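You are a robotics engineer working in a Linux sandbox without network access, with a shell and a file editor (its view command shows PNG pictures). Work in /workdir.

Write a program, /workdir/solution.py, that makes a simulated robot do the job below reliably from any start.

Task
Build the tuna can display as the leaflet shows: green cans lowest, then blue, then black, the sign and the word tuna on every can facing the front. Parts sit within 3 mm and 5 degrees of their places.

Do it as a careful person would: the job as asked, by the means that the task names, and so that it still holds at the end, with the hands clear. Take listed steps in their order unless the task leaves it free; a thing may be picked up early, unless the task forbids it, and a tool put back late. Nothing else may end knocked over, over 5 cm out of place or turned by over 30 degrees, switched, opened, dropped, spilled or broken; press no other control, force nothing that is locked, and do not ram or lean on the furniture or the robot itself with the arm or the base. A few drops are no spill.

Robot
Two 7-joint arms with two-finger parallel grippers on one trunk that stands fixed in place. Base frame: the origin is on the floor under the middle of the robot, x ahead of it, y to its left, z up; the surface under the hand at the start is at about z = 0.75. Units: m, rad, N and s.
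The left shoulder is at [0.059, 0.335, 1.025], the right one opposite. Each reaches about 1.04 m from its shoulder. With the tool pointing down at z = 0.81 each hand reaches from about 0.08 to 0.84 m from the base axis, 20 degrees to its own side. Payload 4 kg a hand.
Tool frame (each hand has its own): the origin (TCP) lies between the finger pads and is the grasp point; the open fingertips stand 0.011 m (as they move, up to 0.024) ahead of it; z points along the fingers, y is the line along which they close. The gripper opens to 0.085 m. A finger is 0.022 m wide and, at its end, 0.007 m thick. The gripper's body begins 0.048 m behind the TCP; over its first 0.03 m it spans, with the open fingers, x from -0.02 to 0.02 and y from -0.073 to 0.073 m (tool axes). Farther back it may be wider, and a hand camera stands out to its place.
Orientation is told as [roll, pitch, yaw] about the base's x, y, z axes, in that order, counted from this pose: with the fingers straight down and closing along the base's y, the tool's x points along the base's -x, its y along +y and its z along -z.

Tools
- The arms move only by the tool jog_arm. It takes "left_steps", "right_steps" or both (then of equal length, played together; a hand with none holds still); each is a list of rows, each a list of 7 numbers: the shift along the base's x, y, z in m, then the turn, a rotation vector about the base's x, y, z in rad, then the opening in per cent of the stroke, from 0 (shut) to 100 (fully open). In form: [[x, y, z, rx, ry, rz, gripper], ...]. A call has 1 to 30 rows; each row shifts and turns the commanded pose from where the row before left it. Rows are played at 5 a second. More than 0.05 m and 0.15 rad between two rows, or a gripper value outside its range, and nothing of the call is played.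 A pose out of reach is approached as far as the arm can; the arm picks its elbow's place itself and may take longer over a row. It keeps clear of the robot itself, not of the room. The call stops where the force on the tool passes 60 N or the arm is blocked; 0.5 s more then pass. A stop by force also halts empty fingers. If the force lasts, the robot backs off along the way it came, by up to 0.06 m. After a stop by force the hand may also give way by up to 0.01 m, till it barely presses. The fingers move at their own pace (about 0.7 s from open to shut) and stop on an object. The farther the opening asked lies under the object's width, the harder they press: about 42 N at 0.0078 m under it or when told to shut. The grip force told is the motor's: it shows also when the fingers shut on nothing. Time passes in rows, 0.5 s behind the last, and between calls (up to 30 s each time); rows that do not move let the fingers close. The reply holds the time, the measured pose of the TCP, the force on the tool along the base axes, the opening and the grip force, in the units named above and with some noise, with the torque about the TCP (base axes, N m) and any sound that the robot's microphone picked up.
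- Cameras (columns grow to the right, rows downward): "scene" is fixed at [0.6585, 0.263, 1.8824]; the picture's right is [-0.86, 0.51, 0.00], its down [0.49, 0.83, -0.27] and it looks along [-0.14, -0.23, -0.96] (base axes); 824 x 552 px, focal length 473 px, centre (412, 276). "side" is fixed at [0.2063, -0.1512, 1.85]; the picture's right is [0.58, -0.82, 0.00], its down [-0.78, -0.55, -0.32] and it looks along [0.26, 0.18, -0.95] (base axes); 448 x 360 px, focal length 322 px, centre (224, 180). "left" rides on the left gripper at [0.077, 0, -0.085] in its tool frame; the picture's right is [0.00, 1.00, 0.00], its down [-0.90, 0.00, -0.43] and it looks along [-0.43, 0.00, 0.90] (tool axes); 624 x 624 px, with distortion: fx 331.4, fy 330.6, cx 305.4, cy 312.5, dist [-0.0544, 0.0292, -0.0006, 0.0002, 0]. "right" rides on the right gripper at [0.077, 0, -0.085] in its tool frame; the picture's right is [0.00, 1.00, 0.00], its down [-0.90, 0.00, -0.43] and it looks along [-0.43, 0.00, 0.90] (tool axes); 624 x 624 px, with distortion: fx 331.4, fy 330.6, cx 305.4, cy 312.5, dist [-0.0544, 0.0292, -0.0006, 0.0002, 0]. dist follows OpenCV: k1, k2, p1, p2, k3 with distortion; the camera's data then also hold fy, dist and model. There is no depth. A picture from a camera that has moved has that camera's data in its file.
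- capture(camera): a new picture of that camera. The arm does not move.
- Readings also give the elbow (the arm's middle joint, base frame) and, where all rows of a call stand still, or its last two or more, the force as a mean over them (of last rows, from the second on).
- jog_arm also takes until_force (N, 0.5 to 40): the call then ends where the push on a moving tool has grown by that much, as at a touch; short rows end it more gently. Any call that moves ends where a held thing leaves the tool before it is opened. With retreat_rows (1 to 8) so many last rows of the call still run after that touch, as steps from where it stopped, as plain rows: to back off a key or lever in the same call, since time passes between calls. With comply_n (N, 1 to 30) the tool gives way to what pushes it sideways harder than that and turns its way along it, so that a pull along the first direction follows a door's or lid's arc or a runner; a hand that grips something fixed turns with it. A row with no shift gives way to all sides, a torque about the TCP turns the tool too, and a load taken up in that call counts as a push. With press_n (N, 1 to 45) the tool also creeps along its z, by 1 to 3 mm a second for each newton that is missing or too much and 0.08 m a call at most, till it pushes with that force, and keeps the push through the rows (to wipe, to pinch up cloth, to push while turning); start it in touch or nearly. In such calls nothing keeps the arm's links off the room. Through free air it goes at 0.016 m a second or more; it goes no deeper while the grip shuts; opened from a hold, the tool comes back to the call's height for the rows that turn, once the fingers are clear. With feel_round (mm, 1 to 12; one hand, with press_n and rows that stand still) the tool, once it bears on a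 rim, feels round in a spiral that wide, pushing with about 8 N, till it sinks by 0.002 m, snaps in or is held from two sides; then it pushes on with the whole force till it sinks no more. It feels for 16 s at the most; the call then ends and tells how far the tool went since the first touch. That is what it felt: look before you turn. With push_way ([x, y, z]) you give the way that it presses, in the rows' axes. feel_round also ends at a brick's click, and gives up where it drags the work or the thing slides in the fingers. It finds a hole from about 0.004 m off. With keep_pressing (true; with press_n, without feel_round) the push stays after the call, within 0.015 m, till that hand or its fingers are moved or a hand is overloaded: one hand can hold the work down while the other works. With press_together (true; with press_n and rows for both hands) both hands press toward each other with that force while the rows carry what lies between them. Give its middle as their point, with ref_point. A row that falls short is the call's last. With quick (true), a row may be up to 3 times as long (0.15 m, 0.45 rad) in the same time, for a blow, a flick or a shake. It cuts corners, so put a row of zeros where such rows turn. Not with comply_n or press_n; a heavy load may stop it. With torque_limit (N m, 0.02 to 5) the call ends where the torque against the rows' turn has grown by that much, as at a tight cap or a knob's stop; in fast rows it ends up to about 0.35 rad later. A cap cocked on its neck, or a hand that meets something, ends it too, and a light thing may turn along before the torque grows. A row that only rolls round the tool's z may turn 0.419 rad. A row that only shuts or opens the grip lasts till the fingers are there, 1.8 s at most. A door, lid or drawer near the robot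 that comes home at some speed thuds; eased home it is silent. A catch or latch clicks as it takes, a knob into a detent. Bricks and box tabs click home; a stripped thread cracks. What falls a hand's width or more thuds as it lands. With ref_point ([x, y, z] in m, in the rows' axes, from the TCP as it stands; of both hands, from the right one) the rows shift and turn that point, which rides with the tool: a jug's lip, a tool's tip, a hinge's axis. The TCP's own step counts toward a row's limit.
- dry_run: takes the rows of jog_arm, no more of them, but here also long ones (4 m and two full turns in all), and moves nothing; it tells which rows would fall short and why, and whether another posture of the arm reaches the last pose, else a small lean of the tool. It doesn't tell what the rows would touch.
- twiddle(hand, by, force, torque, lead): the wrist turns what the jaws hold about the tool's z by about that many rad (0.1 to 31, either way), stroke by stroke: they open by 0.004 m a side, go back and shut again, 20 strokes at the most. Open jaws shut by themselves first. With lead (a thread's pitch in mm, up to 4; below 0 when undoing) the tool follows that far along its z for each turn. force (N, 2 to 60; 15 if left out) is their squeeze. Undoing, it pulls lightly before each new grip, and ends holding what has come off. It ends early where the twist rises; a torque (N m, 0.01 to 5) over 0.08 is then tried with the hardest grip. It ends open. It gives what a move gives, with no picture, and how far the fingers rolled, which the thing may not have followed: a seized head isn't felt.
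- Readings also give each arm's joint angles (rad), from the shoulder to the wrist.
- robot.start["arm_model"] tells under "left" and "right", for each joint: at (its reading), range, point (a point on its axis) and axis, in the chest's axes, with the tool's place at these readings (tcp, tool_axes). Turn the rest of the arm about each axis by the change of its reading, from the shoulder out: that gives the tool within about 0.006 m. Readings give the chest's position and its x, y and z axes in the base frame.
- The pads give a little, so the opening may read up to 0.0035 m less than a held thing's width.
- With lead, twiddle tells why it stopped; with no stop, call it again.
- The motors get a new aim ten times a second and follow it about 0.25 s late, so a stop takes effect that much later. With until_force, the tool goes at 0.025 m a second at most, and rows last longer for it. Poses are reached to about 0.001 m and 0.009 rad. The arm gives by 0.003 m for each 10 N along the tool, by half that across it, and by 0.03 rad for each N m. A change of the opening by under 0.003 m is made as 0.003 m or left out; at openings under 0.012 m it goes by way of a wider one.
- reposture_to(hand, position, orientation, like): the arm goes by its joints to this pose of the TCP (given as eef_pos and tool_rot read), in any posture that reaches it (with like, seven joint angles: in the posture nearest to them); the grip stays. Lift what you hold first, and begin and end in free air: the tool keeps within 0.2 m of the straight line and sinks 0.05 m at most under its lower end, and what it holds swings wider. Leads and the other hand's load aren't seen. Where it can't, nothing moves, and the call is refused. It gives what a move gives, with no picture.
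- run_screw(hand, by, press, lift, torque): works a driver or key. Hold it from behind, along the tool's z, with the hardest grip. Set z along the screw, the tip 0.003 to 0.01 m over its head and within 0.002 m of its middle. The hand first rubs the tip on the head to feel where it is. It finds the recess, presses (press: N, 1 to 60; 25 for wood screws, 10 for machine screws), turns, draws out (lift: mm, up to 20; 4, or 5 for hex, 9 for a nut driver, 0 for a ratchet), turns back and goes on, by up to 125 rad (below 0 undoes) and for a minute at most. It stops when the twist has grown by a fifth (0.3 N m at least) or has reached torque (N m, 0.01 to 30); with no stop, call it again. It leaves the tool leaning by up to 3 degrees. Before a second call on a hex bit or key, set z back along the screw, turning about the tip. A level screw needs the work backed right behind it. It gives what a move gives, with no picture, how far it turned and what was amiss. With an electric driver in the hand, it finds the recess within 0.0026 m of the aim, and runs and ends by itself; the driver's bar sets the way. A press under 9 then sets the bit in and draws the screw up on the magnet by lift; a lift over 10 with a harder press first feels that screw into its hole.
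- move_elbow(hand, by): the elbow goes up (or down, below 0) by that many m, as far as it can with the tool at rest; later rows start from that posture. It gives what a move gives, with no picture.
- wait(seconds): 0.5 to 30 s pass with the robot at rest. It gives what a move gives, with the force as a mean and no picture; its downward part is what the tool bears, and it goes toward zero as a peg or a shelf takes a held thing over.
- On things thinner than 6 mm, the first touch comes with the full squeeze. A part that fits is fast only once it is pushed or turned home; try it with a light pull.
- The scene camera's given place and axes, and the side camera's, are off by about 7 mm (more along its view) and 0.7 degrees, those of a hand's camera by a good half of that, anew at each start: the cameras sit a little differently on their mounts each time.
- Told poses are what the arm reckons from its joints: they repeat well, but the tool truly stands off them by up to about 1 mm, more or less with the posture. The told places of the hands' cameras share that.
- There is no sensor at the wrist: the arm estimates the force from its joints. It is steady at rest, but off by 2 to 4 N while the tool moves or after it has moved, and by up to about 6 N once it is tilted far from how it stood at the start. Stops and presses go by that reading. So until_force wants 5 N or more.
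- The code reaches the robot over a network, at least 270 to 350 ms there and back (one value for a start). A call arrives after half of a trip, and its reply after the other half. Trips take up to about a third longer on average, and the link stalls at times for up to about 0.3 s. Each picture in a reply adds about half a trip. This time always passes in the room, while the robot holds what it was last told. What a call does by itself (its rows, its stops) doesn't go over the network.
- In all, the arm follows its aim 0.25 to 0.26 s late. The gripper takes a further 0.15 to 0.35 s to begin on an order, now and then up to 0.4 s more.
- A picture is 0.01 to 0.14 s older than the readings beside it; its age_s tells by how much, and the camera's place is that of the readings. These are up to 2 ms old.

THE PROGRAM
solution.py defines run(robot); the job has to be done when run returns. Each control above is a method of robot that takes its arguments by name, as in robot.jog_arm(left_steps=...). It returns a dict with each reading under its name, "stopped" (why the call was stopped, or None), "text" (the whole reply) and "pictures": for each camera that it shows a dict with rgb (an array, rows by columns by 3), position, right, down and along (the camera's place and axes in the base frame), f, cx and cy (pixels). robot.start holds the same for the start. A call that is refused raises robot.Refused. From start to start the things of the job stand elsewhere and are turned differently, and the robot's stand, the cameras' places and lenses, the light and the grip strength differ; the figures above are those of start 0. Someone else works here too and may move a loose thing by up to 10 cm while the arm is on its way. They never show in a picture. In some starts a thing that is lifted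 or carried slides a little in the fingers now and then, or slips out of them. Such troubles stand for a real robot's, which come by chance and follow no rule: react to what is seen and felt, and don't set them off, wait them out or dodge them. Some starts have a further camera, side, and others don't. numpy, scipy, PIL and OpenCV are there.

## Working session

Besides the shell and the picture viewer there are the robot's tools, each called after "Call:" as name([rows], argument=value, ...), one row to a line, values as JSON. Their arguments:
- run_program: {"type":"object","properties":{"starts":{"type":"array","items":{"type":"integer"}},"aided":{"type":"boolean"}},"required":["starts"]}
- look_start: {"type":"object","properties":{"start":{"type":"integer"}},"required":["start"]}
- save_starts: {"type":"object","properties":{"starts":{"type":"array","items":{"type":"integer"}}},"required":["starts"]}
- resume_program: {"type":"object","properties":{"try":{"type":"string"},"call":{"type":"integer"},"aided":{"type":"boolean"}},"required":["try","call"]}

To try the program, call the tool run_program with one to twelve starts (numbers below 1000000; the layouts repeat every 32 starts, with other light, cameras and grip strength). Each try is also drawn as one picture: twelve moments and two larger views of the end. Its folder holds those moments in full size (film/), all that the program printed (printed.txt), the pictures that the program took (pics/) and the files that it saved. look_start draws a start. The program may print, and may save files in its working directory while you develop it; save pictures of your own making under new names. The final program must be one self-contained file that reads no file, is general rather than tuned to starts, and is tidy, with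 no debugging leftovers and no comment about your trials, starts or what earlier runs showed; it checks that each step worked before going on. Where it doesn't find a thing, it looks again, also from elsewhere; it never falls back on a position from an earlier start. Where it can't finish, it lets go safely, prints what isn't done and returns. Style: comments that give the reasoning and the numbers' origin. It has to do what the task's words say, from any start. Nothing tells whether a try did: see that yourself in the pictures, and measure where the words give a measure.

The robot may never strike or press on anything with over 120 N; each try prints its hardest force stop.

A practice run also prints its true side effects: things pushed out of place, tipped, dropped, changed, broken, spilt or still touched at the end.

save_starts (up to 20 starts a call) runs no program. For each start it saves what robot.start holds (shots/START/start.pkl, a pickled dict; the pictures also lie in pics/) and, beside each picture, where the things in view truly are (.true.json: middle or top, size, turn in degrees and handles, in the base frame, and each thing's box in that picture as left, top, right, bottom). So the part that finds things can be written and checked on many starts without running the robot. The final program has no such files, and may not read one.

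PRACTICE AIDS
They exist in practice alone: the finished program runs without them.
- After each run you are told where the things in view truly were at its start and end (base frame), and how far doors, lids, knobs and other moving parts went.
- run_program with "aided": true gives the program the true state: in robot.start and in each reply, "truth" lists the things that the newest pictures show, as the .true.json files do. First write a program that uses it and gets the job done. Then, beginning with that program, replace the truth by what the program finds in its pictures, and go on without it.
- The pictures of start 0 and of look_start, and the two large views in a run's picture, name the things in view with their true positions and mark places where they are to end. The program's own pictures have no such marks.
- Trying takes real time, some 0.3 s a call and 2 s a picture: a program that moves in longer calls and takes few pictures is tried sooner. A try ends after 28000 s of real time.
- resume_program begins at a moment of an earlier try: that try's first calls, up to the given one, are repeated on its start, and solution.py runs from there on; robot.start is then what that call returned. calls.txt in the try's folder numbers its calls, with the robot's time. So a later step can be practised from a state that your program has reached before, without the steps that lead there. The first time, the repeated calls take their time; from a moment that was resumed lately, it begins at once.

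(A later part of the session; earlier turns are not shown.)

```bash
cd /workdir && cat src/c_find.py src/d_arm.py
```

```text
from b_vision import *  # DEV
# ---------------------------------------------------------------------------- finding things

class Search:
    """Slides outlines over a patch of the table. For each height, all pictures are laid onto
    the level plane there: only edges that truly are at that height come to lie on each other."""

    def __init__(self, views, x_range, y_range, step, others=()):
        self.views, self.step, self.others = views, step, others
        self.grid = plane_grid(np.eye(4), x_range, y_range, step)
        self.fields = {}

    def field(self, level):
        """The edges at a height, as complex numbers whose angle is twice their direction."""
        if level not in self.fields:
            total, count = 0, 0.3
            for view in self.views:
                rgb, seen = view.flatten(self.grid + [0, 0, level * self.step], self.others)
                rgb = cv2.GaussianBlur(rgb, None, 0.8)
                dx, dy = np.gradient(rgb, axis=(0, 1))
                faint = FAINT_EDGE * (cv2.blur(rgb.mean(axis=2), (7, 7)) + 20)
                edge = ((dy - 1j * dx) ** 2).mean(axis=2) / ((dx ** 2 + dy ** 2).mean(axis=2) + faint ** 2)
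                total, count = total + seen * edge, count + seen
            self.fields[level] = (total / count).astype(np.complex64)
        return self.fields[level]

    def best(self, guesses, count):
        """The best places for a thing, which is given over the origin in each way it may lie."""
        rows, columns = self.grid.shape[:2]
        scores = np.zeros((len(guesses), rows, columns), np.float32)
        for score, guess in zip(scores, guesses):
            points, ways = guess.shape.edges(apply(inv(guess.pose), [-1, 0, TABLE_Z + 2]))
            points, ways = apply(guess.pose, points), ways @ guess.pose[:3, :3].T
            level = np.flatnonzero(abs(ways[:, 2]) < 0.5)
            some = level[::1 + len(level) // 90]
            for (i, j, k), (x, y, _) in zip(np.rint(points[some] / self.step).astype(int), ways[some]):
                moved = self.field(k)[max(i, 0):max(rows + i, 0), max(j, 0):max(columns + j, 0)]
                score[max(-i, 0):max(rows - i, 0), max(-j, 0):max(columns - j, 0)] += (
                    moved * np.complex64((x - 1j * y) ** 2 / len(some))).real
        top = scores.max(axis=0)
        peaks = np.argwhere((top == ndimage.maximum_filter(top, 9)) & (top > 0.15))
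        peaks = sorted(map(tuple, peaks), key=lambda peak: -top[peak])[:count]
        guesses = [guesses[scores[:, i, j].argmax()] for i, j in peaks]
        self.last = [top[p] for p in peaks]  # DEV
        return [guess.at(shift(*self.grid[peak]) @ guess.pose) for guess, peak in zip(guesses, peaks)]


def find_bench(views):
    search = Search(views, (0.2, 1.2), (-0.9, 0.9), 6 * MM)
    guesses = search.best([Thing("bench", BENCH, shift(z=TABLE_Z))], 3)
    fits = [fit(guess, views, slide=0.02, twist=0) for guess in guesses]
    return max(fits, key=lambda found: found[1], default=(None, 0.0))


# The print is the same on all cans: from and to in degrees from the middle of the front (the
# fish and the word tuna, between two dashed lines), bottom and top in mm, and how dense it is.
WHITE_PRINT = [(-152, -99, 7, 30, 0.9),                              # table of nutrients
               (93, 137, 9, 28, 1.0), (98, 130, 14, 25, -0.6)]       # bar code
INK_PRINT = [(-81, -72, 5, 33, 0.5), (71, 80, 5, 33, 0.5),           # dashed lines
             (-58, -56, 15, 27, 0.4), (-41, -39, 15, 27, 0.4),       # fish
             (-27, -21, 21, 33, 1.0),                                # t
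             (-13, -7, 21, 31, 1.0), (-2, 4, 21, 31, 1.0),           # u
             (11, 17, 21, 31, 1.0), (23, 29, 21, 31, 1.0),           # n
             (35, 46, 21, 31, 0.5), (46, 52, 21, 31, 1.0),           # a
             (-30, 58, 14, 18, 0.3)]                                 # flavour


@functools.lru_cache(maxsize=None)
def label_print(kind):
    """The label's brightness, by mm and degree. The ink is light on black and else dark."""
    sheet = np.zeros((CAN_HEIGHT, 360))
    for patches, sign in ((WHITE_PRINT, 1), (INK_PRINT, 0.8 if kind == "black can" else -0.6)):
        for left, right, bottom, top, density in patches:
            sheet[bottom:top, 180 + left:180 + right] += sign * density
    return sheet


def label_edges(sheet):
    """The steps along the label: unlike its brightness, they don't change with gloss and shade."""
    return ndimage.gaussian_filter(sheet, (1, 2), order=(0, 1), mode=("nearest", "wrap"))[5:32]


def read_label(can, views, others=()):
    """Unrolls the can's wall. Gives the can with its true turn, and how well the print
    matches, as a correlation."""
    wall = LABEL.wall(np.radians(np.arange(0.5, 360)), np.arange(0.5, CAN_HEIGHT)[:, None] * MM)
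    points, normals = apply(can.pose, wall), unit(wall * [1, 1, 0]) @ can.pose[:3, :3].T
    edges, weight = 0, 1e-9
    for view in views:
        facing = (unit(view.eye - points) * normals).sum(axis=2)
        seen = view.sees(points[:, ::4], others).repeat(4, axis=1)
        seen = ndimage.minimum_filter(seen, (3, 9), mode=("nearest", "wrap"))
        sharpness = (seen * np.maximum(facing - 0.2, 0) / distance(view.pose, can.pose))[5:32] ** 2
        red = view.colours(points)[..., 0]  # green and blue differ most from white in red
        edges, weight = edges + label_edges(np.log(red + 20)) * sharpness, weight + sharpness
    if weight.max() < 0.1:
        return can, 0.0
    edges, model, weight = edges / weight, label_edges(label_print(can.kind)), np.sqrt(weight)

    def slide(a, b):
        return fft.irfft((fft.rfft(a) * fft.rfft(b).conj()).sum(axis=0))

    match = slide(weight * edges, model) / np.sqrt(slide(weight, model ** 2 + 1e-4)
                                                   * (weight * edges ** 2).sum())
    read_label.second = np.roll(match,-match.argmax())[7:-7].max()  # DEV
    return can.at(can.pose @ turn("z", match.argmax())), match.max()


def tint(thing, views, others, points, normals):
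    """How much greener, bluer and brighter than the table round it these points of a thing
    are, as logarithms. Views from the side count less: gloss washes the colours out there."""
    points, normals = apply(thing.pose, points), normals @ thing.pose[:3, :3].T
    ring = Cylinder(thing.shape.ball[1] / MM + 25, 0, 0).wall(np.arange(0, 6.3, 0.1), TABLE_Z)
    ring[:, :2] += thing.middle[:2]
    total, weight = np.zeros(3), 1e-9
    for view in views:
        facing = (unit(view.eye - points) * normals).sum(axis=1) * view.sees(points, others)
        seen, bare = facing > max(0.2, 0.6 * facing.max()), view.sees(ring, [thing, *others])
        if seen.sum() > 10 and bare.sum() > 10:
            table = np.log(view.colours(ring[bare]) + 10)
            table = np.median(table[table[:, 0] >= np.median(table[:, 0])], axis=0)  # not the wall
            red, green, blue = (np.log(view.colours(points[seen]) + 10) - table).mean(axis=0)
            share = (facing[seen] ** 6).sum() / distance(view.pose, thing.pose) ** 2
            total += share * np.array([green - (red + blue) / 2, blue - red, green])
            weight += share
    return total / weight


def recognise(thing, views, others):
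    """Checks a fitted shape by its colours. Gives the part as it truly stands, or None. The
    limits lie midway between the tints of the parts and that of the bare table, which is 0."""
    if thing.kind in CANS:
        wall = LABEL.wall(np.arange(0, 6.3, 0.1), np.arange(5, 32, 3)[:, None] * MM).reshape(-1, 3)
        green, blue, _ = tint(thing, views, others, wall, unit(wall * [1, 1, 0]))
        kind = "green can" if green > 0.05 else "blue can" if blue > 0.16 else "black can"
        upright, match = read_label(part(kind, thing.pose), views, others)
        flipped, other = read_label(part(kind, thing.pose @ FLIPPED_CAN), views, others)
        return None if max(match, other) < 0.4 else flipped if other > match + 0.1 else upright
    skin = thing.shape.skin
    inner = 0.8 * skin + 0.2 * skin.mean(axis=0)
    if thing.kind == "sign":  # cream in front and blue on all other sides
        front, back = (tint(thing, views, others, inner * [0, 1, 1] + [side * 12 * MM, 0, 0],
                            np.array([side, 0, 0])) for side in (-1, 1))
        top = tint(thing, views, others, inner * [1, 1, 0] + [0, 0, 50 * MM], np.array([0, 0, 1]))
        reverse = front[1] > 0.25 if front.any() else back[1] < 0.25
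        return thing.at(thing.pose @ turn("z", 180 * reverse)) if top[1] > 0.2 else None
    _, blue, light = tint(thing, views, others, inner, thing.pose[2, :3])
    fitting = {"post": blue < -0.15, "base": blue > 0.25}.get(thing.kind, light > -0.1)
    return thing if fitting else None


def resting(kind, yaw):
    """The pose of a part that lies on the table as it was laid out: only the post lies flat."""
    flat = shift(z=6 * MM) @ turn("y", 90) if kind == "post" else np.eye(4)
    return shift(z=TABLE_Z) @ turn("z", yaw) @ flat


def overlap(thing, others):
    """Whether the thing reaches more than 2 mm into one of the others."""
    skin = thing.shape.skin
    return clearance(apply(thing.pose, skin - 2 * MM * np.sign(skin - thing.shape.ball[0])), others) < 0


GOOD_FIT = 0.5  # true parts show 0.6 to 0.85 of their edges


def find_parts(search, kind, count, known):
    """Up to count parts of this shape that aren't among the known things, the clearest first."""
    round_ = kind in CANS
    yaws = [0] if round_ else range(0, 180 if kind in ("post", "sign") else 360, 4)
    guesses = search.best([part(kind, resting(kind, yaw)) for yaw in yaws], count + len(known) + 4)
    guesses = [guess for guess in guesses if not overlap(guess, known)][:count + 4]
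    fits = [fit(guess, search.views, known, slide=4 * MM, twist=0 if round_ else 3) for guess in guesses]
    found = []
    for thing, quality in sorted(fits, key=lambda pair: -pair[1]):
        if len(found) < count and quality > GOOD_FIT and not overlap(thing, found):
            nearby = [other for other, q in fits if round_ and q > GOOD_FIT and not overlap(other, [thing])]
            thing = recognise(thing, search.views, known + nearby)
            found += [thing] if thing else []
    return found


from c_find import *  # DEV
# ---------------------------------------------------------------------------- an arm

class Arm:
    """One arm: its readings, a model of how it will move, and the calls that move it."""

    REACH = 0.722        # shoulder to wrist; stretched it is 0.735, where the arm can't steer
    WRIST = 0.31         # from the TCP back to the wrist joint
    POSTURE = [0.0, 0.0, 0.0, 1.8, 0.0, 1.4, 2.8]  # the joints at home

    def __init__(self, robot, name):
        self.robot, self.name, self.side = robot, name, 1 if name == "left" else -1
        model = robot.start["arm_model"][name]
        chest = shift(*robot.start["chest position"])
        self.points = apply(chest, model["point"])
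        self.axes = unit(np.array(model["axis"]))
        self.modelled_at = np.array(model["at"])
        self.low, self.high = np.array(model["range"]).T
        self.modelled_tool = chest @ shift(*model["tcp"])
        self.modelled_tool[:3, :3] = Rotation.from_matrix(np.array(model["tool_axes"]).T).as_matrix()
        self.home = tool_pose(0.36, 0.33 * self.side, 1.08, 20 * self.side)
        self.mount_error = np.eye(4)
        self.asked_opening = FULL_OPENING
        self.read(robot.start)

    def read(self, reply):
        self.joints = np.array(reply[self.name + "_joint angles"])
        roll, pitch, yaw = np.degrees(reply[self.name + "_tool_rot"])
        self.tool = tool_pose(*reply[self.name + "_eef_pos"], yaw, -pitch, roll)
        self.opening = reply[self.name + "_opening"]
        self.force = np.array(reply[self.name + "_contact_force"])
        self.stopped = reply["stopped"]

    def chain(self, joints):
        """The tool's pose, and a point on each joint's axis and that axis, at these angles."""
        turns = Rotation.from_rotvec(self.axes * (joints - self.modelled_at)[:, None]).as_matrix()
        pose, points, axes = np.eye(4), np.zeros((7, 3)), np.zeros((7, 3))
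        for i, (point, axis, matrix) in enumerate(zip(self.points, self.axes, turns)):
            points[i], axes[i] = pose[:3, :3] @ point + pose[:3, 3], pose[:3, :3] @ axis
            pose[:3, :3] = pose[:3, :3] @ matrix
            pose[:3, 3] = points[i] - pose[:3, :3] @ point
        return pose @ self.modelled_tool, points, axes

    def follow(self, joints, poses):
        """The joint angles at each pose of a path, or None if the arm can't keep to it. Like the
        robot, this takes the smallest joint steps and works round a joint that is at its end."""
        result = []
        for pose in poses:
            before = joints
            for _ in range(6):
                tool, points, axes = self.chain(joints)
                miss = np.r_[origin(pose) - origin(tool), rotation_between(tool, pose)]
                if np.linalg.norm(miss) < 0.002:
                    break
                jacobian = np.r_[np.cross(axes, origin(tool) - points).T, axes.T]
                for _ in range(2):
                    step = jacobian.T @ np.linalg.solve(jacobian @ jacobian.T + 1e-5 * np.eye(6), miss)
                    at_end = ((joints <= self.low) & (step < 0)) | ((joints >= self.high) & (step > 0))
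                    jacobian[:, at_end] = 0
                joints = np.clip(joints + step, self.low, self.high)
            else:
                return None
            if abs(joints - before).max() > 0.7:  # so fast only close to a singular posture
                return None
            result.append(joints)
        return np.array(result)

    def reaches(self, pose):
        return 0.28 < np.linalg.norm(apply(pose, [0, 0, -self.WRIST]) - self.points[1]) < self.REACH

    def may_spin(self, joints, poses):
        """A quick test before follow: the path is in reach and doesn't wind the wrist far too far."""
        spin = sum(np.arctan2(b[:3, 0] @ a[:3, 1], b[:3, 0] @ a[:3, 0]) for a, b in zip(poses, poses[1:]))
        sense = self.axes[6] @ self.modelled_tool[:3, 2]
        return abs(joints[6] + sense * spin) < self.high[6] + 2 and all(map(self.reaches, poses[1:]))

    def play(self, poses, rest=0, **options):
        """Goes through the poses and stands for rest rows. False if the robot stopped it."""
        percent = float(np.clip(100 * self.asked_opening / FULL_OPENING, 0, 100))
        rows = [[*(origin(b) - origin(a)).tolist(), *rotation_between(a, b).tolist(), percent]
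                for a, b in zip([self.tool, *poses], poses)] + [[0.0] * 6 + [percent]] * rest
        for first in range(0, len(rows), 30):
            steps = {self.name + "_steps": rows[first:first + 30]}
            self.read(self.robot.jog_arm(**steps, **options))
            if self.stopped:
                return False
        return True

    def move(self, pose, step=0.03, **options):
        return self.play(line(self.tool, pose, step), **options)

    def reposture(self, x, z, lean, like):
        yaw = np.radians(yaw_of(self.home))
        try:
            self.read(self.robot.reposture_to(hand=self.name, position=[x, self.home[1, 3], z],
                                              orientation=[0.0, -np.radians(lean), yaw], like=list(like)))
        except self.robot.Refused:
            print("   REFUSED reposture", lean, self.joints)  # DEV
            return False
        return True

    def straighten(self):
        """From high above the bench: to the home pose with the elbow up and the wrist unwound."""
        x, y, z = origin(self.home)
        if distance(self.tool, self.home) < 0.02 and abs(self.joints - self.POSTURE).max() < 0.4:
            return
        if self.reposture(x, z, 0, self.POSTURE):
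            return
        # A wrist that is bent backward can only be rolled over while it is nearly straight.
        self.move(tool_pose(x, y, z, yaw_of(self.tool)))
        for like in (self.joints, self.POSTURE):
            self.reposture(0.58, 1.25, 70, like)
        if not self.reposture(x, z, 0, self.POSTURE):
            self.reposture(x, z, 0, self.joints)

    def grip(self, opening):
        self.asked_opening = opening
        self.play([], rest=2)

    def rest(self, seconds=0.5):
        self.read(self.robot.wait(seconds=seconds))

    def look(self):
        """The arm is still creeping when a move returns, and a picture is older than its pose."""
        self.rest()
        picture = self.robot.capture(camera=self.name)["pictures"][self.name]
        return View(picture, self.opening, self.mount_error)
```

```bash
cd /workdir && cat src/e_plan.py
```

```text
from d_arm import *  # DEV
# ---------------------------------------------------------------------------- planning

@dataclass
class Grip:
    """The tool's pose in a part's frame: as the hand goes for it, and once it is held."""
    before: np.ndarray
    held: np.ndarray
    width: float
    opening: float
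    cost: float


@functools.lru_cache(maxsize=None)
def grips(kind):
    """All ways to hold a part. A hand that leans to its camera's side sees the part's foot and
    its place best, and keeps clear of the post; those grips cost least."""

    def grip(spot, width, yaw, lean, depth, cost, spare=16):
        """The fingertips stand depth mm beyond that spot of the part."""
        pose = tool_pose(*np.multiply(spot, MM), yaw, lean) @ shift(z=depth * MM - tip_ahead(width * MM))
        return Grip(pose, pose, width * MM, (width + spare) * MM, cost)

    def to_table(height, lean):
        """The depth that leaves a leaning pad's lower corner 1.5 mm over the table."""
        lean = np.radians(abs(lean))
        return (height - 1.5 - 11 * np.sin(lean)) / np.cos(lean)

    if kind in CANS:  # the fingertips end 3 mm or more above the pockets' rims
        return [grip((0, 0, 24), 53, yaw, lean, 14, abs(lean - 18) / 20, spare=12)
                for yaw in range(0, 360, 15) for lean in (-45, -12, 0, 10, 18, 28, 45)]
    if kind == "post":  # either end may go down and either face to the front
        ways = [grip((0, 0, z), 30, 0, lean, to_table(6, 90 - lean), abs(lean - 48) / 20 + abs(z) / 60)
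                for z in (-25, 0, 25, 50) for lean in (40, 48, 56, 65, 80)]
        return [replace(way, before=turn("x", a) @ turn("z", b) @ way.held)
                for way in ways for a in (0, 180) for b in (0, 180)]
    if kind == "sign":
        ways = [grip((0, 0, 36), 24, yaw, lean, 16, abs(lean - 25) / 30, spare=24)
                for yaw in (90, 270) for lean in (-30, -15, 0, 15, 25, 35, 45)]
        # Close to the wall the hand has to lean out: shutting, the fingers tip the sign to them.
        tips = [(shift(side * 12 * MM) @ turn("y", side * tip) @ shift(-side * 12 * MM), tip)
                for side in (-1, 1) for tip in (10, 20, 30)]
        return ways + [replace(way, before=tipped @ way.held, opening=(48 + tip) * MM,
                               cost=way.cost + tip / 20) for way in ways for tipped, tip in tips]
    by_tab = [grip((-5, 0, 6), 46, yaw, lean, to_table(6, lean), abs(lean - 25) / 30)
              for yaw in (0, 180) for lean in (-12, 0, 12, 20, 28, 35, 42)]
    by_tray = [grip((ROW_X, y, 6), 58.6, yaw, lean, to_table(6, lean), 1 + abs(lean - 15) / 30, spare=12)
               for y in (-45, 45) for yaw in (90, 270) for lean in (-25, -12, 0, 12, 25)]
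    return by_tab + by_tray


@dataclass
class Place:
    """Where a part is to go: its pose on a support, and how far it slides down into that."""
    support: Thing
    offset: np.ndarray
    depth: float = 0.0

    def pose(self, height=0.0):
        return shift(z=height) @ self.support.pose @ self.offset


@dataclass
class Plan:
    arm: Arm
    thing: Thing
    grip: Grip
    place: Place
    picked: tuple = None  # the part as it stood, and the last view of it there


APPROACH = 0.08  # the open hand comes and goes this far along its own axis
LIFT = 0.055     # lifts a part over the cans
HOVER = 0.02     # over the mouth of its place
RELEASE = 0.008  # by how much the fingers open to let go: 4 mm a side fits between the cans


class Scene:
    """What stands where, and the planning of moves through it."""

    def __init__(self, arms, bench):
        self.arms, self.bench = arms, bench
        self.loose, self.built = [], []

    @property
    def leaflet(self):
        return Thing("leaflet", LEAFLET, self.bench.pose @ SHEET)

    def besides(self, *things):
        """All that stands on the bench but these."""
        return [self.leaflet] + [other for other in self.built + self.loose if other not in things]

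    def obstacles(self, arm, *besides):
        idle = [Thing("hand", Cylinder(100, -355, 25), other.tool) for other in self.arms if other is not arm]
        return [Thing("walls", WALLS, self.bench.pose), *idle, *self.besides(*besides)]

    def follow(self, arm, joints, poses):
        """The joint angles at the end of a path, or None if the elbow would get near a wall."""
        postures = None if joints is None else arm.follow(joints, poses)
        if postures is None:
            return None
        elbows = np.array([arm.chain(posture)[1][3] for posture in [joints, *postures]])
        gaps = WALLS.distance(apply(inv(self.bench.pose), elbows))
        return postures[-1] if gaps.min() > min(0.085, gaps[0] - 0.003) else None

    def routes(self, start, end, loaded):
        """Ways from start to end, low and direct ones first: up, toward the robot, across while
        turning, and down again."""
        level = loaded and abs(tilt_of(start @ loaded.pose) - tilt_of(end @ loaded.pose)) < 45
        if not loaded:
            yield [line(start, end, laps=laps) for laps in (0, 1, -1)]
        for rise, room, across in itertools.product((0, 0.04, 0.09, 0.16), (0, 0.2, 0.33), (1, 0, 2)):
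            z = max(start[2, 3], end[2, 3]) + rise
            vias = [pose.copy() for pose in (start, start, end, end)]
            for via in vias:
                via[2, 3] = z
            for via in vias[1:3]:
                via[0, 3] = min(via[0, 3], self.bench.pose[0, 3] - room)
                via[1, 3] = (start, via, end)[across][1, 3]
            lead = line(start, vias[0]) + line(vias[0], vias[1])
            tail = line(vias[2], vias[3]) + line(vias[3], end)
            yield [lead + line(vias[1], vias[2], level=level, laps=laps) + tail for laps in (0, 1, -1)]

    def route(self, arm, joints, start, end, opening, thing=None, load=None, unwind=False):
        """A free path for the hand and the joint angles at its end, or None twice. If thing is
        carried, load is that thing in the tool's frame. With unwind, the wrist ends as at home."""
        if joints is None:
            return None, None
        obstacles = [self.bench, *self.obstacles(arm, thing)]

        def gap(pose):
            carried = clearance(apply(pose, load.skin), obstacles, enough=0.01) if load else 1
            return min(hand_clearance(pose, opening, obstacles, 0.01), carried)

        needed = min(0.008, gap(start) - 0.5 * MM, gap(end) - 0.5 * MM)
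        for paths in self.routes(start, end, load):
            for path in sorted(paths, key=len)[:2]:
                if not arm.may_spin(joints, [start, *path]):
                    continue
                if all(gap(pose) > needed for pose in path[::4]):
                    after = self.follow(arm, joints, path)
                    if after is None or (unwind and abs(after - arm.POSTURE)[4:].max() > 1.5):
                        continue
                    if all(gap(pose) > needed for pose in path):
                        return path, after
        return None, None

    def room_to_pick(self, arm, thing, pose, grip):
        """The smallest gap while the hand comes, shuts and lifts; below 0 if it can't."""
        tool = pose @ grip.before
        stages = [(tool, grip.opening), (tool, grip.width), (tool @ shift(z=-0.03), grip.opening),
                  (tool @ shift(z=-APPROACH), grip.opening), (shift(z=LIFT) @ tool, grip.width)]
        return self.room(arm, thing, stages)

    def room_to_place(self, arm, thing, place, grip):
        tool, opening = place.pose() @ grip.held, grip.width + RELEASE
        stages = [(tool @ shift(z=-back), opening) for back in (0, 0.03, APPROACH)]
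        stages += [(shift(z=z) @ tool, grip.width) for z in np.linspace(0, place.depth + HOVER, 3)]
        return self.room(arm, thing, stages)

    def room(self, arm, thing, stages):
        if not all(arm.reaches(tool) and tool[2, 2] < -0.3 for tool, _ in stages):
            return -1.0
        gap, obstacles = 0.008, self.obstacles(arm, thing)
        for tool, opening in stages:
            gap = hand_clearance(tool, opening, obstacles, gap)
            if gap < 0 or hand_clearance(tool, opening, [self.bench], 0) < -MM:
                return -1.0
        return gap

    def options(self, arm, thing, pose, place):
        """The grips that have room at both ends, with their costs."""
        for grip in grips(thing.kind):
            here = self.room_to_pick(arm, thing, pose, grip)
            there = self.room_to_place(arm, thing, place, grip) if here >= 0 else -1
            if there >= 0:
                yield grip.cost - (here + there) / 0.005, grip

    def feasible(self, plan):
        """Plays the whole transfer through on the arm's model."""
        arm, thing, grip, place = plan.arm, plan.thing, plan.grip, plan.place
        pick, put = thing.pose @ grip.before, place.pose() @ grip.held
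        near, lifted = pick @ shift(z=-APPROACH), shift(z=LIFT) @ pick
        over = shift(z=place.depth + HOVER) @ put
        _, joints = self.route(arm, arm.joints, arm.tool, near, grip.opening)
        joints = self.follow(arm, joints, line(near, pick) + line(pick, lifted))
        _, joints = self.route(arm, joints, lifted, over, grip.width, thing, thing.at(inv(grip.held)))
        return self.follow(arm, joints, line(over, put) + line(put, put @ shift(z=-APPROACH))) is not None

    def plan(self, arm, thing, place):
        ranked = sorted(self.options(arm, thing, thing.pose, place), key=lambda option: option[0])
        plans = (Plan(arm, thing, grip, place) for _, grip in ranked[:8])
        return next(filter(self.feasible, plans), None)

    def free_places(self, arm, thing, yaws):
        """Spots on the table with room for the fingers all round, the handiest first."""
        spots = itertools.product(np.arange(-0.36, -0.08, 0.04), np.arange(0.2, 0.52, 0.05))
        for x, y in sorted(spots, key=lambda spot: np.hypot(spot[0] + 0.26, spot[1] - 0.3)):
            for yaw in yaws:
                rest = thing.at(resting(thing.kind, yaw))
                spot = apply(self.bench.pose, [x, arm.side * y, 0]) - rest.middle
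                rest.pose = shift(*spot[:2]) @ rest.pose
                on_bench = BENCH.distance(apply(inv(self.bench.pose), rest.skin) * [1, 1, 0]).max() <= 0
                if on_bench and clearance(rest.skin, self.obstacles(arm, thing)) > 0.02:
                    yield Place(self.bench, inv(self.bench.pose) @ rest.pose)

    def plan_stopover(self, arm, thing, goal):
        """A move to a spot on the table from where a new grip takes the thing to its goal."""
        yaws = yaw_of(goal.pose()) + arm.side * np.array([20, -20, 70, -70])
        for place in itertools.islice(self.free_places(arm, thing, yaws), 60):
            if any(self.options(arm, thing, place.pose(), goal)):
                plan = self.plan(arm, thing, place)
                if plan:
                    return plan
        return None

    def choose(self, kind, goal):
        """The next move toward having a part of this kind at the goal, or None."""
        things = sorted((thing for thing in self.loose if thing.kind == kind),
                        key=lambda thing: distance(thing.pose, goal.pose()))
        for nearer, planner in itertools.product((True, False), (self.plan, self.plan_stopover)):
            for thing, arm in itertools.product(things, self.arms):
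                if (arm.side * (thing.middle[1] - self.bench.pose[1, 3]) > 0) == nearer:
                    plan = planner(arm, thing, goal)
                    if plan:
                        return plan
        return None
```

```bash
cd /workdir && cat src/f_job.py
```

```text
from e_plan import *  # DEV
# ---------------------------------------------------------------------------- the job

class Mishap(Exception):
    """A step didn't work; it is tried again after a fresh look."""


class Stuck(Exception):
    """The job can't go on."""


# Tool poses (x and y from the bench's origin, z, yaw, lean) for the left hand; the right one
# mirrors them. Calibrating needs the leaflet seen from many directions.
LEAFLET_VIEWS = [(-.30, .10, .98, -10, 25), (-.30, -.02, .90, 15, 25), (-.29, .04, .92, 55, 15),
                 (-.29, .06, .90, 100, 0), (-.30, .03, .93, 150, -20), (-.32, .08, .89, 10, 5)]
TABLE_VIEWS = [(-.36, .26, .93, 10, 20), (-.28, .27, 1.0, 15, 5), (-.27, .40, .98, 25, 5),
               (-.20, .36, .95, 20, 15)]
MORE_TABLE_VIEWS = [(-.27, .30, .93, 70, 10), (-.25, .38, .95, 120, -10), (-.38, .38, .90, 20, 10)]

TOUCH = 8         # N; the force reading is off by up to 4 N while the arm moves
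SLOW = 1.5 * MM   # a row's length where a part may touch: a stop takes effect after 0.25 s
SEATED = 2 * MM   # half of a rim's height
NUDGES = [(0, 0), (0, 0), (1.2, 0), (-1.2, 0), (0, 1), (0, -1), (2.4, 0), (-2.4, 0)]  # mm


class Job:
    def __init__(self, robot):
        self.robot = robot
        self.arms = [Arm(robot, "left"), Arm(robot, "right")]
        self.scene = None
        self.carried = None  # the plan whose part is in the fingers

    # ------------------------------------------------------------------------ getting about

    def travel(self, arm, pose, unwind=False):
        """Along a planned free path. False if there is none."""
        thing = self.carried.thing if self.carried and self.carried.arm is arm else None
        load = thing and thing.at(inv(self.carried.grip.held))
        opening = arm.opening if thing else arm.asked_opening
        path, _ = self.scene.route(arm, arm.joints, arm.tool, pose, opening, thing, load, unwind)
        if path is None:
            note("no route", arm.name, pose)  # DEV
            return False
        if not arm.play(path) or distance(arm.tool, pose) > 0.01 or angle(arm.tool, pose) > 4:
            raise Mishap(f"the {arm.name} arm didn't arrive ({arm.stopped})")
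        if abs(arm.joints - _).max() > 0.25: note("joints differ", arm.joints, _)  # DEV
        return True

    def feel_to(self, arm, pose, step):
        """Goes straight, unless the hand meets something. The force reading wanders, so only a
        second stop counts."""
        return any(arm.move(pose, step, until_force=TOUCH) for _ in range(2))

    def park(self, arm):
        """Out of the other arm's way, and back to the posture that the joints drift away from."""
        if distance(arm.tool, arm.home) < 0.02:
            return
        unturned = tool_pose(*origin(arm.home), yaw_of(arm.tool))
        if not (self.travel(arm, arm.home, unwind=True) or self.travel(arm, unturned)):
            raise Mishap(f"the {arm.name} arm has no free way back")
        arm.straighten()

    def call(self, arm):
        """Leaves the bench to this arm."""
        for other in self.arms:
            if other is not arm:
                self.park(other)

    def tour(self, arm, spots):
        self.call(arm)
        arm.asked_opening = FULL_OPENING
        poses = [self.scene.bench.pose @ tool_pose(x, arm.side * y, z - TABLE_Z, arm.side * yaw, lean)
                 for x, y, z, yaw, lean in spots]
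        return [arm.look() for pose in poses if self.travel(arm, pose)]

    # ------------------------------------------------------------------------ looking round

    def get_ready(self):
        views = [View(self.robot.start["pictures"][arm.name], arm.opening, np.eye(4)) for arm in self.arms]
        for arm in self.arms:
            arm.straighten()
        for _ in range(2):
            views += [arm.look() for arm in self.arms]
            bench, quality = find_bench(views)
            note("bench", quality, bench)  # DEV
            if quality > 0.3:
                break
            for arm in self.arms:
                arm.move(shift(0.05, -0.08 * arm.side, 0.05) @ arm.tool)
        else:
            raise Stuck("the bench isn't to be seen")
        self.scene = Scene(self.arms, bench)
        views = [view for arm in self.arms for view in self.calibrate(arm)]
        x, y, _ = origin(bench.pose)
        search = Search(views, (x - 0.43, x - 0.15), (y - 0.3, y + 0.3), 2 * MM)
        self.scene.built = find_parts(search, "base", 1, [])
        note("base", *self.scene.built)  # DEV
        if not self.scene.built:
            raise Stuck("the display's base isn't to be seen")
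        views = [view for arm in self.arms for view in self.survey(arm)]
        self.scene.bench, _ = fit(bench, views, self.scene.besides(), slide=0.02, twist=0, firm=(1e-5, 1e-3))
        note("bench", _, self.scene.bench)  # DEV

    def calibrate(self, arm):
        views = []
        for rise in (0, 0.03):
            views += self.tour(arm, np.add(LEAFLET_VIEWS, [0, rise, rise, 0, 0]))
            for _ in range(2):  # the second round matches better, as it starts from the first
                arm.mount_error, scatter = calibrate(views, self.scene.leaflet.pose)
                for view in views:
                    view.pose = view.told @ arm.mount_error
            note("calibrated", len(views), scatter * 1000)  # DEV
            if scatter < 0.4 * MM:
                return views
        raise Stuck(f"the {arm.name} camera can't be calibrated")

    def survey(self, arm, spots=TABLE_VIEWS):
        """Finds anew what lies on this arm's half of the bench."""
        scene = self.scene
        views = self.tour(arm, spots)
        x, y, _ = origin(scene.bench.pose)
        search = Search(views, (x - 0.44, x + 0.02), sorted([y - 0.1 * arm.side, y + 0.62 * arm.side]),
                        2 * MM, [scene.leaflet])
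        scene.loose = [thing for thing in scene.loose if arm.side * (thing.middle[1] - y) < 0]
        for kinds, count in ((CANS, 9), (["post"], 1), (["long shelf"], 1), (["short shelf"], 1), (["sign"], 1)):
            count -= sum(thing.kind in kinds for thing in scene.besides())
            if count > 0:
                scene.loose += find_parts(search, kinds[0], count, scene.besides())
        note("survey", *[t for t in scene.loose if arm.side * (t.middle[1] - y) > 0])  # DEV
        return views

    def refit(self, thing, views, slide=6 * MM, **options):
        """A thing fitted anew near where it was, with the fit's quality."""
        others = self.scene.besides(thing)
        found, quality = fit(thing, views, others, slide=slide, twist=0 if thing.kind in CANS else 4, **options)
        if thing.kind in CANS:
            turned, match = read_label(found, views, others)
            found = turned if match > 0.55 else found
        return found, quality

    # ------------------------------------------------------------------------ picking up

    def pick(self, plan):
        """Comes nearer in steps and looks at each, since someone may move the part meanwhile."""
        arm, thing, grip = plan.arm, plan.thing, plan.grip
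        planned, views = thing.pose, []
        arm.asked_opening = grip.opening
        if not self.travel(arm, planned @ grip.before @ shift(z=-APPROACH)):
            raise Mishap(f"no free way to the {thing.kind}")
        for back in (0.04, 0.0, None):
            views.append(arm.look())
            found, quality = self.refit(thing, views[-1:])
            if quality < 0.4 or distance(found.pose, planned) > 6 * MM or angle(found.pose, planned) > 8:
                note("pick?", back, quality, found)  # DEV
                raise Mishap(f"the {thing.kind} isn't as it was")
            if distance(found.pose, thing.pose) > 2 * MM:
                views = views[-1:]
            thing.pose = found.pose
            if len(views) > 1:  # two views also tell how high the hand truly is
                thing.pose = self.refit(thing, views, 2 * MM, firm=(MM, 0.1))[0].pose
            if back is not None and not self.feel_to(arm, thing.pose @ grip.before @ shift(z=-back), 5 * MM):
                raise Mishap(f"the fingers met something beside the {thing.kind}")
        note("pick", quality, thing)  # DEV
        plan.picked = thing.at(thing.pose), views[-1]
        arm.grip(0)
        note("gripped", arm.opening * 1000, arm.force)  # DEV
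        if abs(arm.opening - grip.width) > 4 * MM:
            raise Mishap(f"the fingers didn't get the {thing.kind}")
        self.carried = plan
        if not arm.move(shift(z=LIFT) @ arm.tool, 0.015):
            raise Mishap(f"the {thing.kind} didn't come up ({arm.stopped})")

    # ------------------------------------------------------------------------ putting down

    def holds(self, plan):
        return plan.arm.opening > plan.grip.width - 6 * MM

    def look_at_held(self, plan):
        """Takes a view and finds the part in the fingers in it. If it has slid, the plan's grip
        is put right. In that view the part then counts as a piece of the hand."""
        arm, thing = plan.arm, plan.thing
        view = arm.look()
        if not self.holds(plan):
            raise Mishap(f"the {thing.kind} has slipped out of the fingers")
        guess = thing.at(arm.tool @ inv(plan.grip.held))
        found = track_label(*plan.picked, guess, view) if thing.kind in CANS else None
        quality = 9  # DEV
        if found is None:
            found, quality = fit(guess, [view], self.scene.besides(thing), arm.tool @ turn("x", 90),
                                 slide=12 * MM, twist=12, firm=(0.5 * MM, 0.4))
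            if quality < 0.35:
                note("held?", quality, found)  # DEV
                raise Mishap(f"the {thing.kind} has shifted too far in the fingers")
            if thing.kind in CANS:
                found = track_label(*plan.picked, found, view) or found
        note("held", quality, found, inv(guess.pose) @ found.pose)  # DEV
        thing.pose = found.pose
        if distance(found.pose, guess.pose) > 3 * MM or angle(found.pose, guess.pose) > 3:
            print("   SLID", thing.kind, np.round(origin(inv(guess.pose) @ found.pose) * 1000, 1), round(angle(found.pose, guess.pose), 1))  # DEV
            plan.grip = replace(plan.grip, held=inv(thing.pose) @ arm.tool)
        view.hand.append(found)
        return view

    def find_support(self, support, views, held=None):
        """The base or a shelf as these views show it, which includes how far the arm is off in
        height. The base is loose: if it has moved, all that is built has moved along."""
        found, quality = fit(support, views, self.scene.besides(support, held), slide=4 * MM, twist=3, firm=(MM, 0.2))
        note("support", quality, found, inv(support.pose) @ found.pose)  # DEV
        if quality < 0.4:
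            raise Mishap(f"the {support.kind} isn't as it was")
        spin = turn("z", yaw_of(found.pose) - yaw_of(support.pose))
        move = shift(*found.pose[:2, 3]) @ spin @ shift(*-support.pose[:2, 3])
        for thing in self.scene.built if support.kind == "base" else [support]:
            thing.pose = move @ thing.pose
        return found

    def find_post_top(self, plan, view):
        """How far the post's top is from where it should be: the post can lean by 3 degrees. The
        part hides it, so the hand looks from nearby, unturned to keep the arm's errors the same."""
        arm, thing, post = plan.arm, plan.thing, plan.place.support
        top = post.skin[post.skin[:, 2] > post.skin[:, 2].max() - 0.04]
        views, start = [], arm.tool
        for y in (0.03, -0.03, 0):
            poses = [shift(x, y, z) @ start for x in (-0.04, -0.065, -0.09) for z in (-0.008, -0.04)]
            seen = [view.would_see(pose, top, []).mean() for pose in poses]
            for share, pose in sorted(zip(np.round(seen, 1), poses), key=lambda pair: -pair[0]):
                if len(views) < 2 and share > 0.3 and self.travel(arm, pose):
                    views.append(self.look_at_held(plan))
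                    break
        if not views or not self.travel(arm, start):
            raise Mishap(f"no free way for the {thing.kind}")
        found, quality = fit(post, views, self.scene.besides(post, thing), slide=7 * MM, twist=0, firm=(MM, 1))
        note("post", quality, found, inv(post.pose) @ found.pose)  # DEV
        if quality < 0.4:
            raise Mishap("the post isn't as it was")
        end = [0, 0, POST_LENGTH * MM / 2]
        return shift(*apply(found.pose, end) - apply(post.pose, end))

    def insert(self, plan):
        """Lowers the part into its place, and checks that it went all the way down. If it didn't,
        it is tried again a little off, mostly along the line of sight, where pictures tell least."""
        arm, thing, place = plan.arm, plan.thing, plan.place
        on_post = place.support.kind == "post"
        views = [self.look_at_held(plan)]
        for ahead, aside in NUDGES:
            held = inv(thing.pose) @ arm.tool
            nudge = shift(*apply(turn("z", yaw_of(arm.tool)), [ahead * MM, aside * MM, 0]))
            if on_post:
                nudge = nudge @ self.find_post_top(plan, views[-1])
            for _ in range(4):
                if not on_post:  # fitted to the same pictures, so that the camera's errors cancel
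                    place = replace(place, support=self.find_support(plan.place.support, views, thing))
                mouth = nudge @ place.pose(place.depth + 3 * MM)
                miss = inv(mouth) @ thing.pose
                note("miss", miss)  # DEV
                if np.linalg.norm(origin(miss) * [1, 1, 0.1]) < 0.6 * MM and angle(mouth, thing.pose) < 1:
                    break
                # The joints stick in small steps to the side, so the hand always comes from above.
                above = shift(z=9 * MM) @ mouth @ held
                arm.play(line(arm.tool, above, 5 * MM) + line(above, mouth @ held, 3 * MM))
                views = [views[0], self.look_at_held(plan)]
                held = inv(thing.pose) @ arm.tool
            # What goes over the post ends above the socket, so that the post stands upright.
            seat = shift(z=nudge[2, 3]) @ place.pose() if on_post else nudge @ place.pose()
            stages = [(shift(z=-9 * MM) @ mouth, SLOW), (shift(z=4 * MM) @ seat, 4 * MM), (shift(z=-MM) @ seat, SLOW)]
            for pose, step in stages if place.depth > 0.01 else stages[-1:]:
                if not arm.move(pose @ held, step, until_force=TOUCH) or distance(arm.tool, pose @ held) > 3 * MM:
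                    break
            note("down", bool(arm.stopped), arm.force, (origin(arm.tool) - origin(pose @ held)) * 1000)  # DEV
            views = [self.look_at_held(plan)]
            note("seat", inv(seat) @ thing.pose)  # DEV
            if thing.pose[2, 3] - seat[2, 3] < SEATED:
                return seat
            print("   RETRY", thing.kind)  # DEV
            arm.move(shift(z=mouth[2, 3] + 0.012 - thing.pose[2, 3]) @ arm.tool, 5 * MM)
            views = [self.look_at_held(plan)]
        raise Mishap(f"the {thing.kind} doesn't go into its place")

    def put(self, plan):
        arm, thing, place = plan.arm, plan.thing, plan.place
        if not self.travel(arm, place.pose(place.depth + HOVER) @ plan.grip.held):
            raise Mishap(f"no free way for the {thing.kind}")
        if place.support is self.scene.bench:
            self.look_at_held(plan)
            seat, held = place.pose(), inv(thing.pose) @ arm.tool
            arm.move(place.pose(5 * MM) @ held, 4 * MM, until_force=TOUCH)
            arm.move(place.pose(-MM) @ held, SLOW, until_force=TOUCH)
        else:
            seat = self.insert(plan)
        self.let_go(arm, plan.grip.width + RELEASE)
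        thing.pose = seat
        found, quality = self.refit(thing, [arm.look()], 4 * MM)
        note("after", quality, found, inv(seat) @ found.pose)  # DEV
        if quality < 0.35 or distance(found.pose, seat) > 2.5 * MM or angle(found.pose, seat) > 4:
            print("   BAD?", thing.kind)  # DEV
        thing.pose = found.pose if place.support is self.scene.bench else place.pose()

    def let_go(self, arm, opening):
        arm.grip(opening)
        self.carried = None
        arm.move(arm.tool @ shift(z=-APPROACH), 0.015)

    def set_aside(self, plan):
        """Puts what the hand holds back on the table."""
        yaws = yaw_of(plan.thing.pose) + np.array([0, 45, -45, 90, -90])
        for place in self.scene.free_places(plan.arm, plan.thing, yaws):
            if (self.scene.room_to_place(plan.arm, plan.thing, place, plan.grip) >= 0
                    and self.travel(plan.arm, place.pose(HOVER) @ plan.grip.held)):
                return self.put(replace(plan, place=place))
        raise Stuck(f"there is no room to put the {plan.thing.kind} down")

    def recover(self, plan):
        arm = plan.arm
        arm.rest(1.0)
        if self.carried and self.holds(plan):
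            self.set_aside(plan)
        elif self.carried:
            self.carried = None
            arm.grip(FULL_OPENING)
            arm.look()  # DEV
        elif distance(arm.tool, plan.thing.pose @ plan.grip.before) < APPROACH - 0.01:
            self.let_go(arm, plan.grip.opening)
        self.survey(arm)

    # ------------------------------------------------------------------------ the steps

    def install(self, kind, goal):
        for _ in range(5):
            for arm in self.arms:
                self.park(arm)
            plan = self.scene.choose(kind, goal)
            if plan is None:
                raise Stuck(f"no way to bring a {kind}")
            note("PLAN", kind, plan.arm.name, plan.place is goal, yaw_of(plan.grip.held), 180 - tilt_of(plan.grip.held))  # DEV
            try:
                self.pick(plan)
                self.put(plan)
            except Mishap as mishap:
                print(mishap)
                self.recover(plan)
                continue
            if plan.place is goal:
                self.scene.loose.remove(plan.thing)
                self.scene.built.append(plan.thing)
                return plan.thing
        raise Stuck(f"the {kind} won't go to its place")

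    def build(self):
        self.get_ready()
        tier = base = self.scene.built[0]
        post = self.install("post", Place(base, shift(z=(PLATE + POST_LENGTH / 2) * MM), (SOCKET_TOP - PLATE) * MM))
        floor, free = PLATE, POST_LENGTH
        for kind, count, shelf_kind in zip(CANS, (4, 3, 2), ("long shelf", "short shelf", None)):
            for y in sorted((np.arange(count) - (count - 1) / 2) * PITCH, key=abs):
                self.install(kind, Place(tier, shift(ROW_X * MM, y * MM, floor * MM), RIM * MM))
            free -= CAN_HEIGHT
            if shelf_kind:
                tier = self.install(shelf_kind, Place(post, shift(z=(POST_LENGTH / 2 - free) * MM), free * MM))
                floor, free = SHELF_FLOOR, free - SHELF_FLOOR
        self.install("sign", Place(post, shift(z=(POST_LENGTH / 2 - SIGN_SOCKET) * MM), SIGN_SOCKET * MM))
        for arm in self.arms:
            self.park(arm)


def run(robot):
    job = Job(robot)
    try:
        job.build()
    except Stuck as reason:
        print("Not done:", reason)
```

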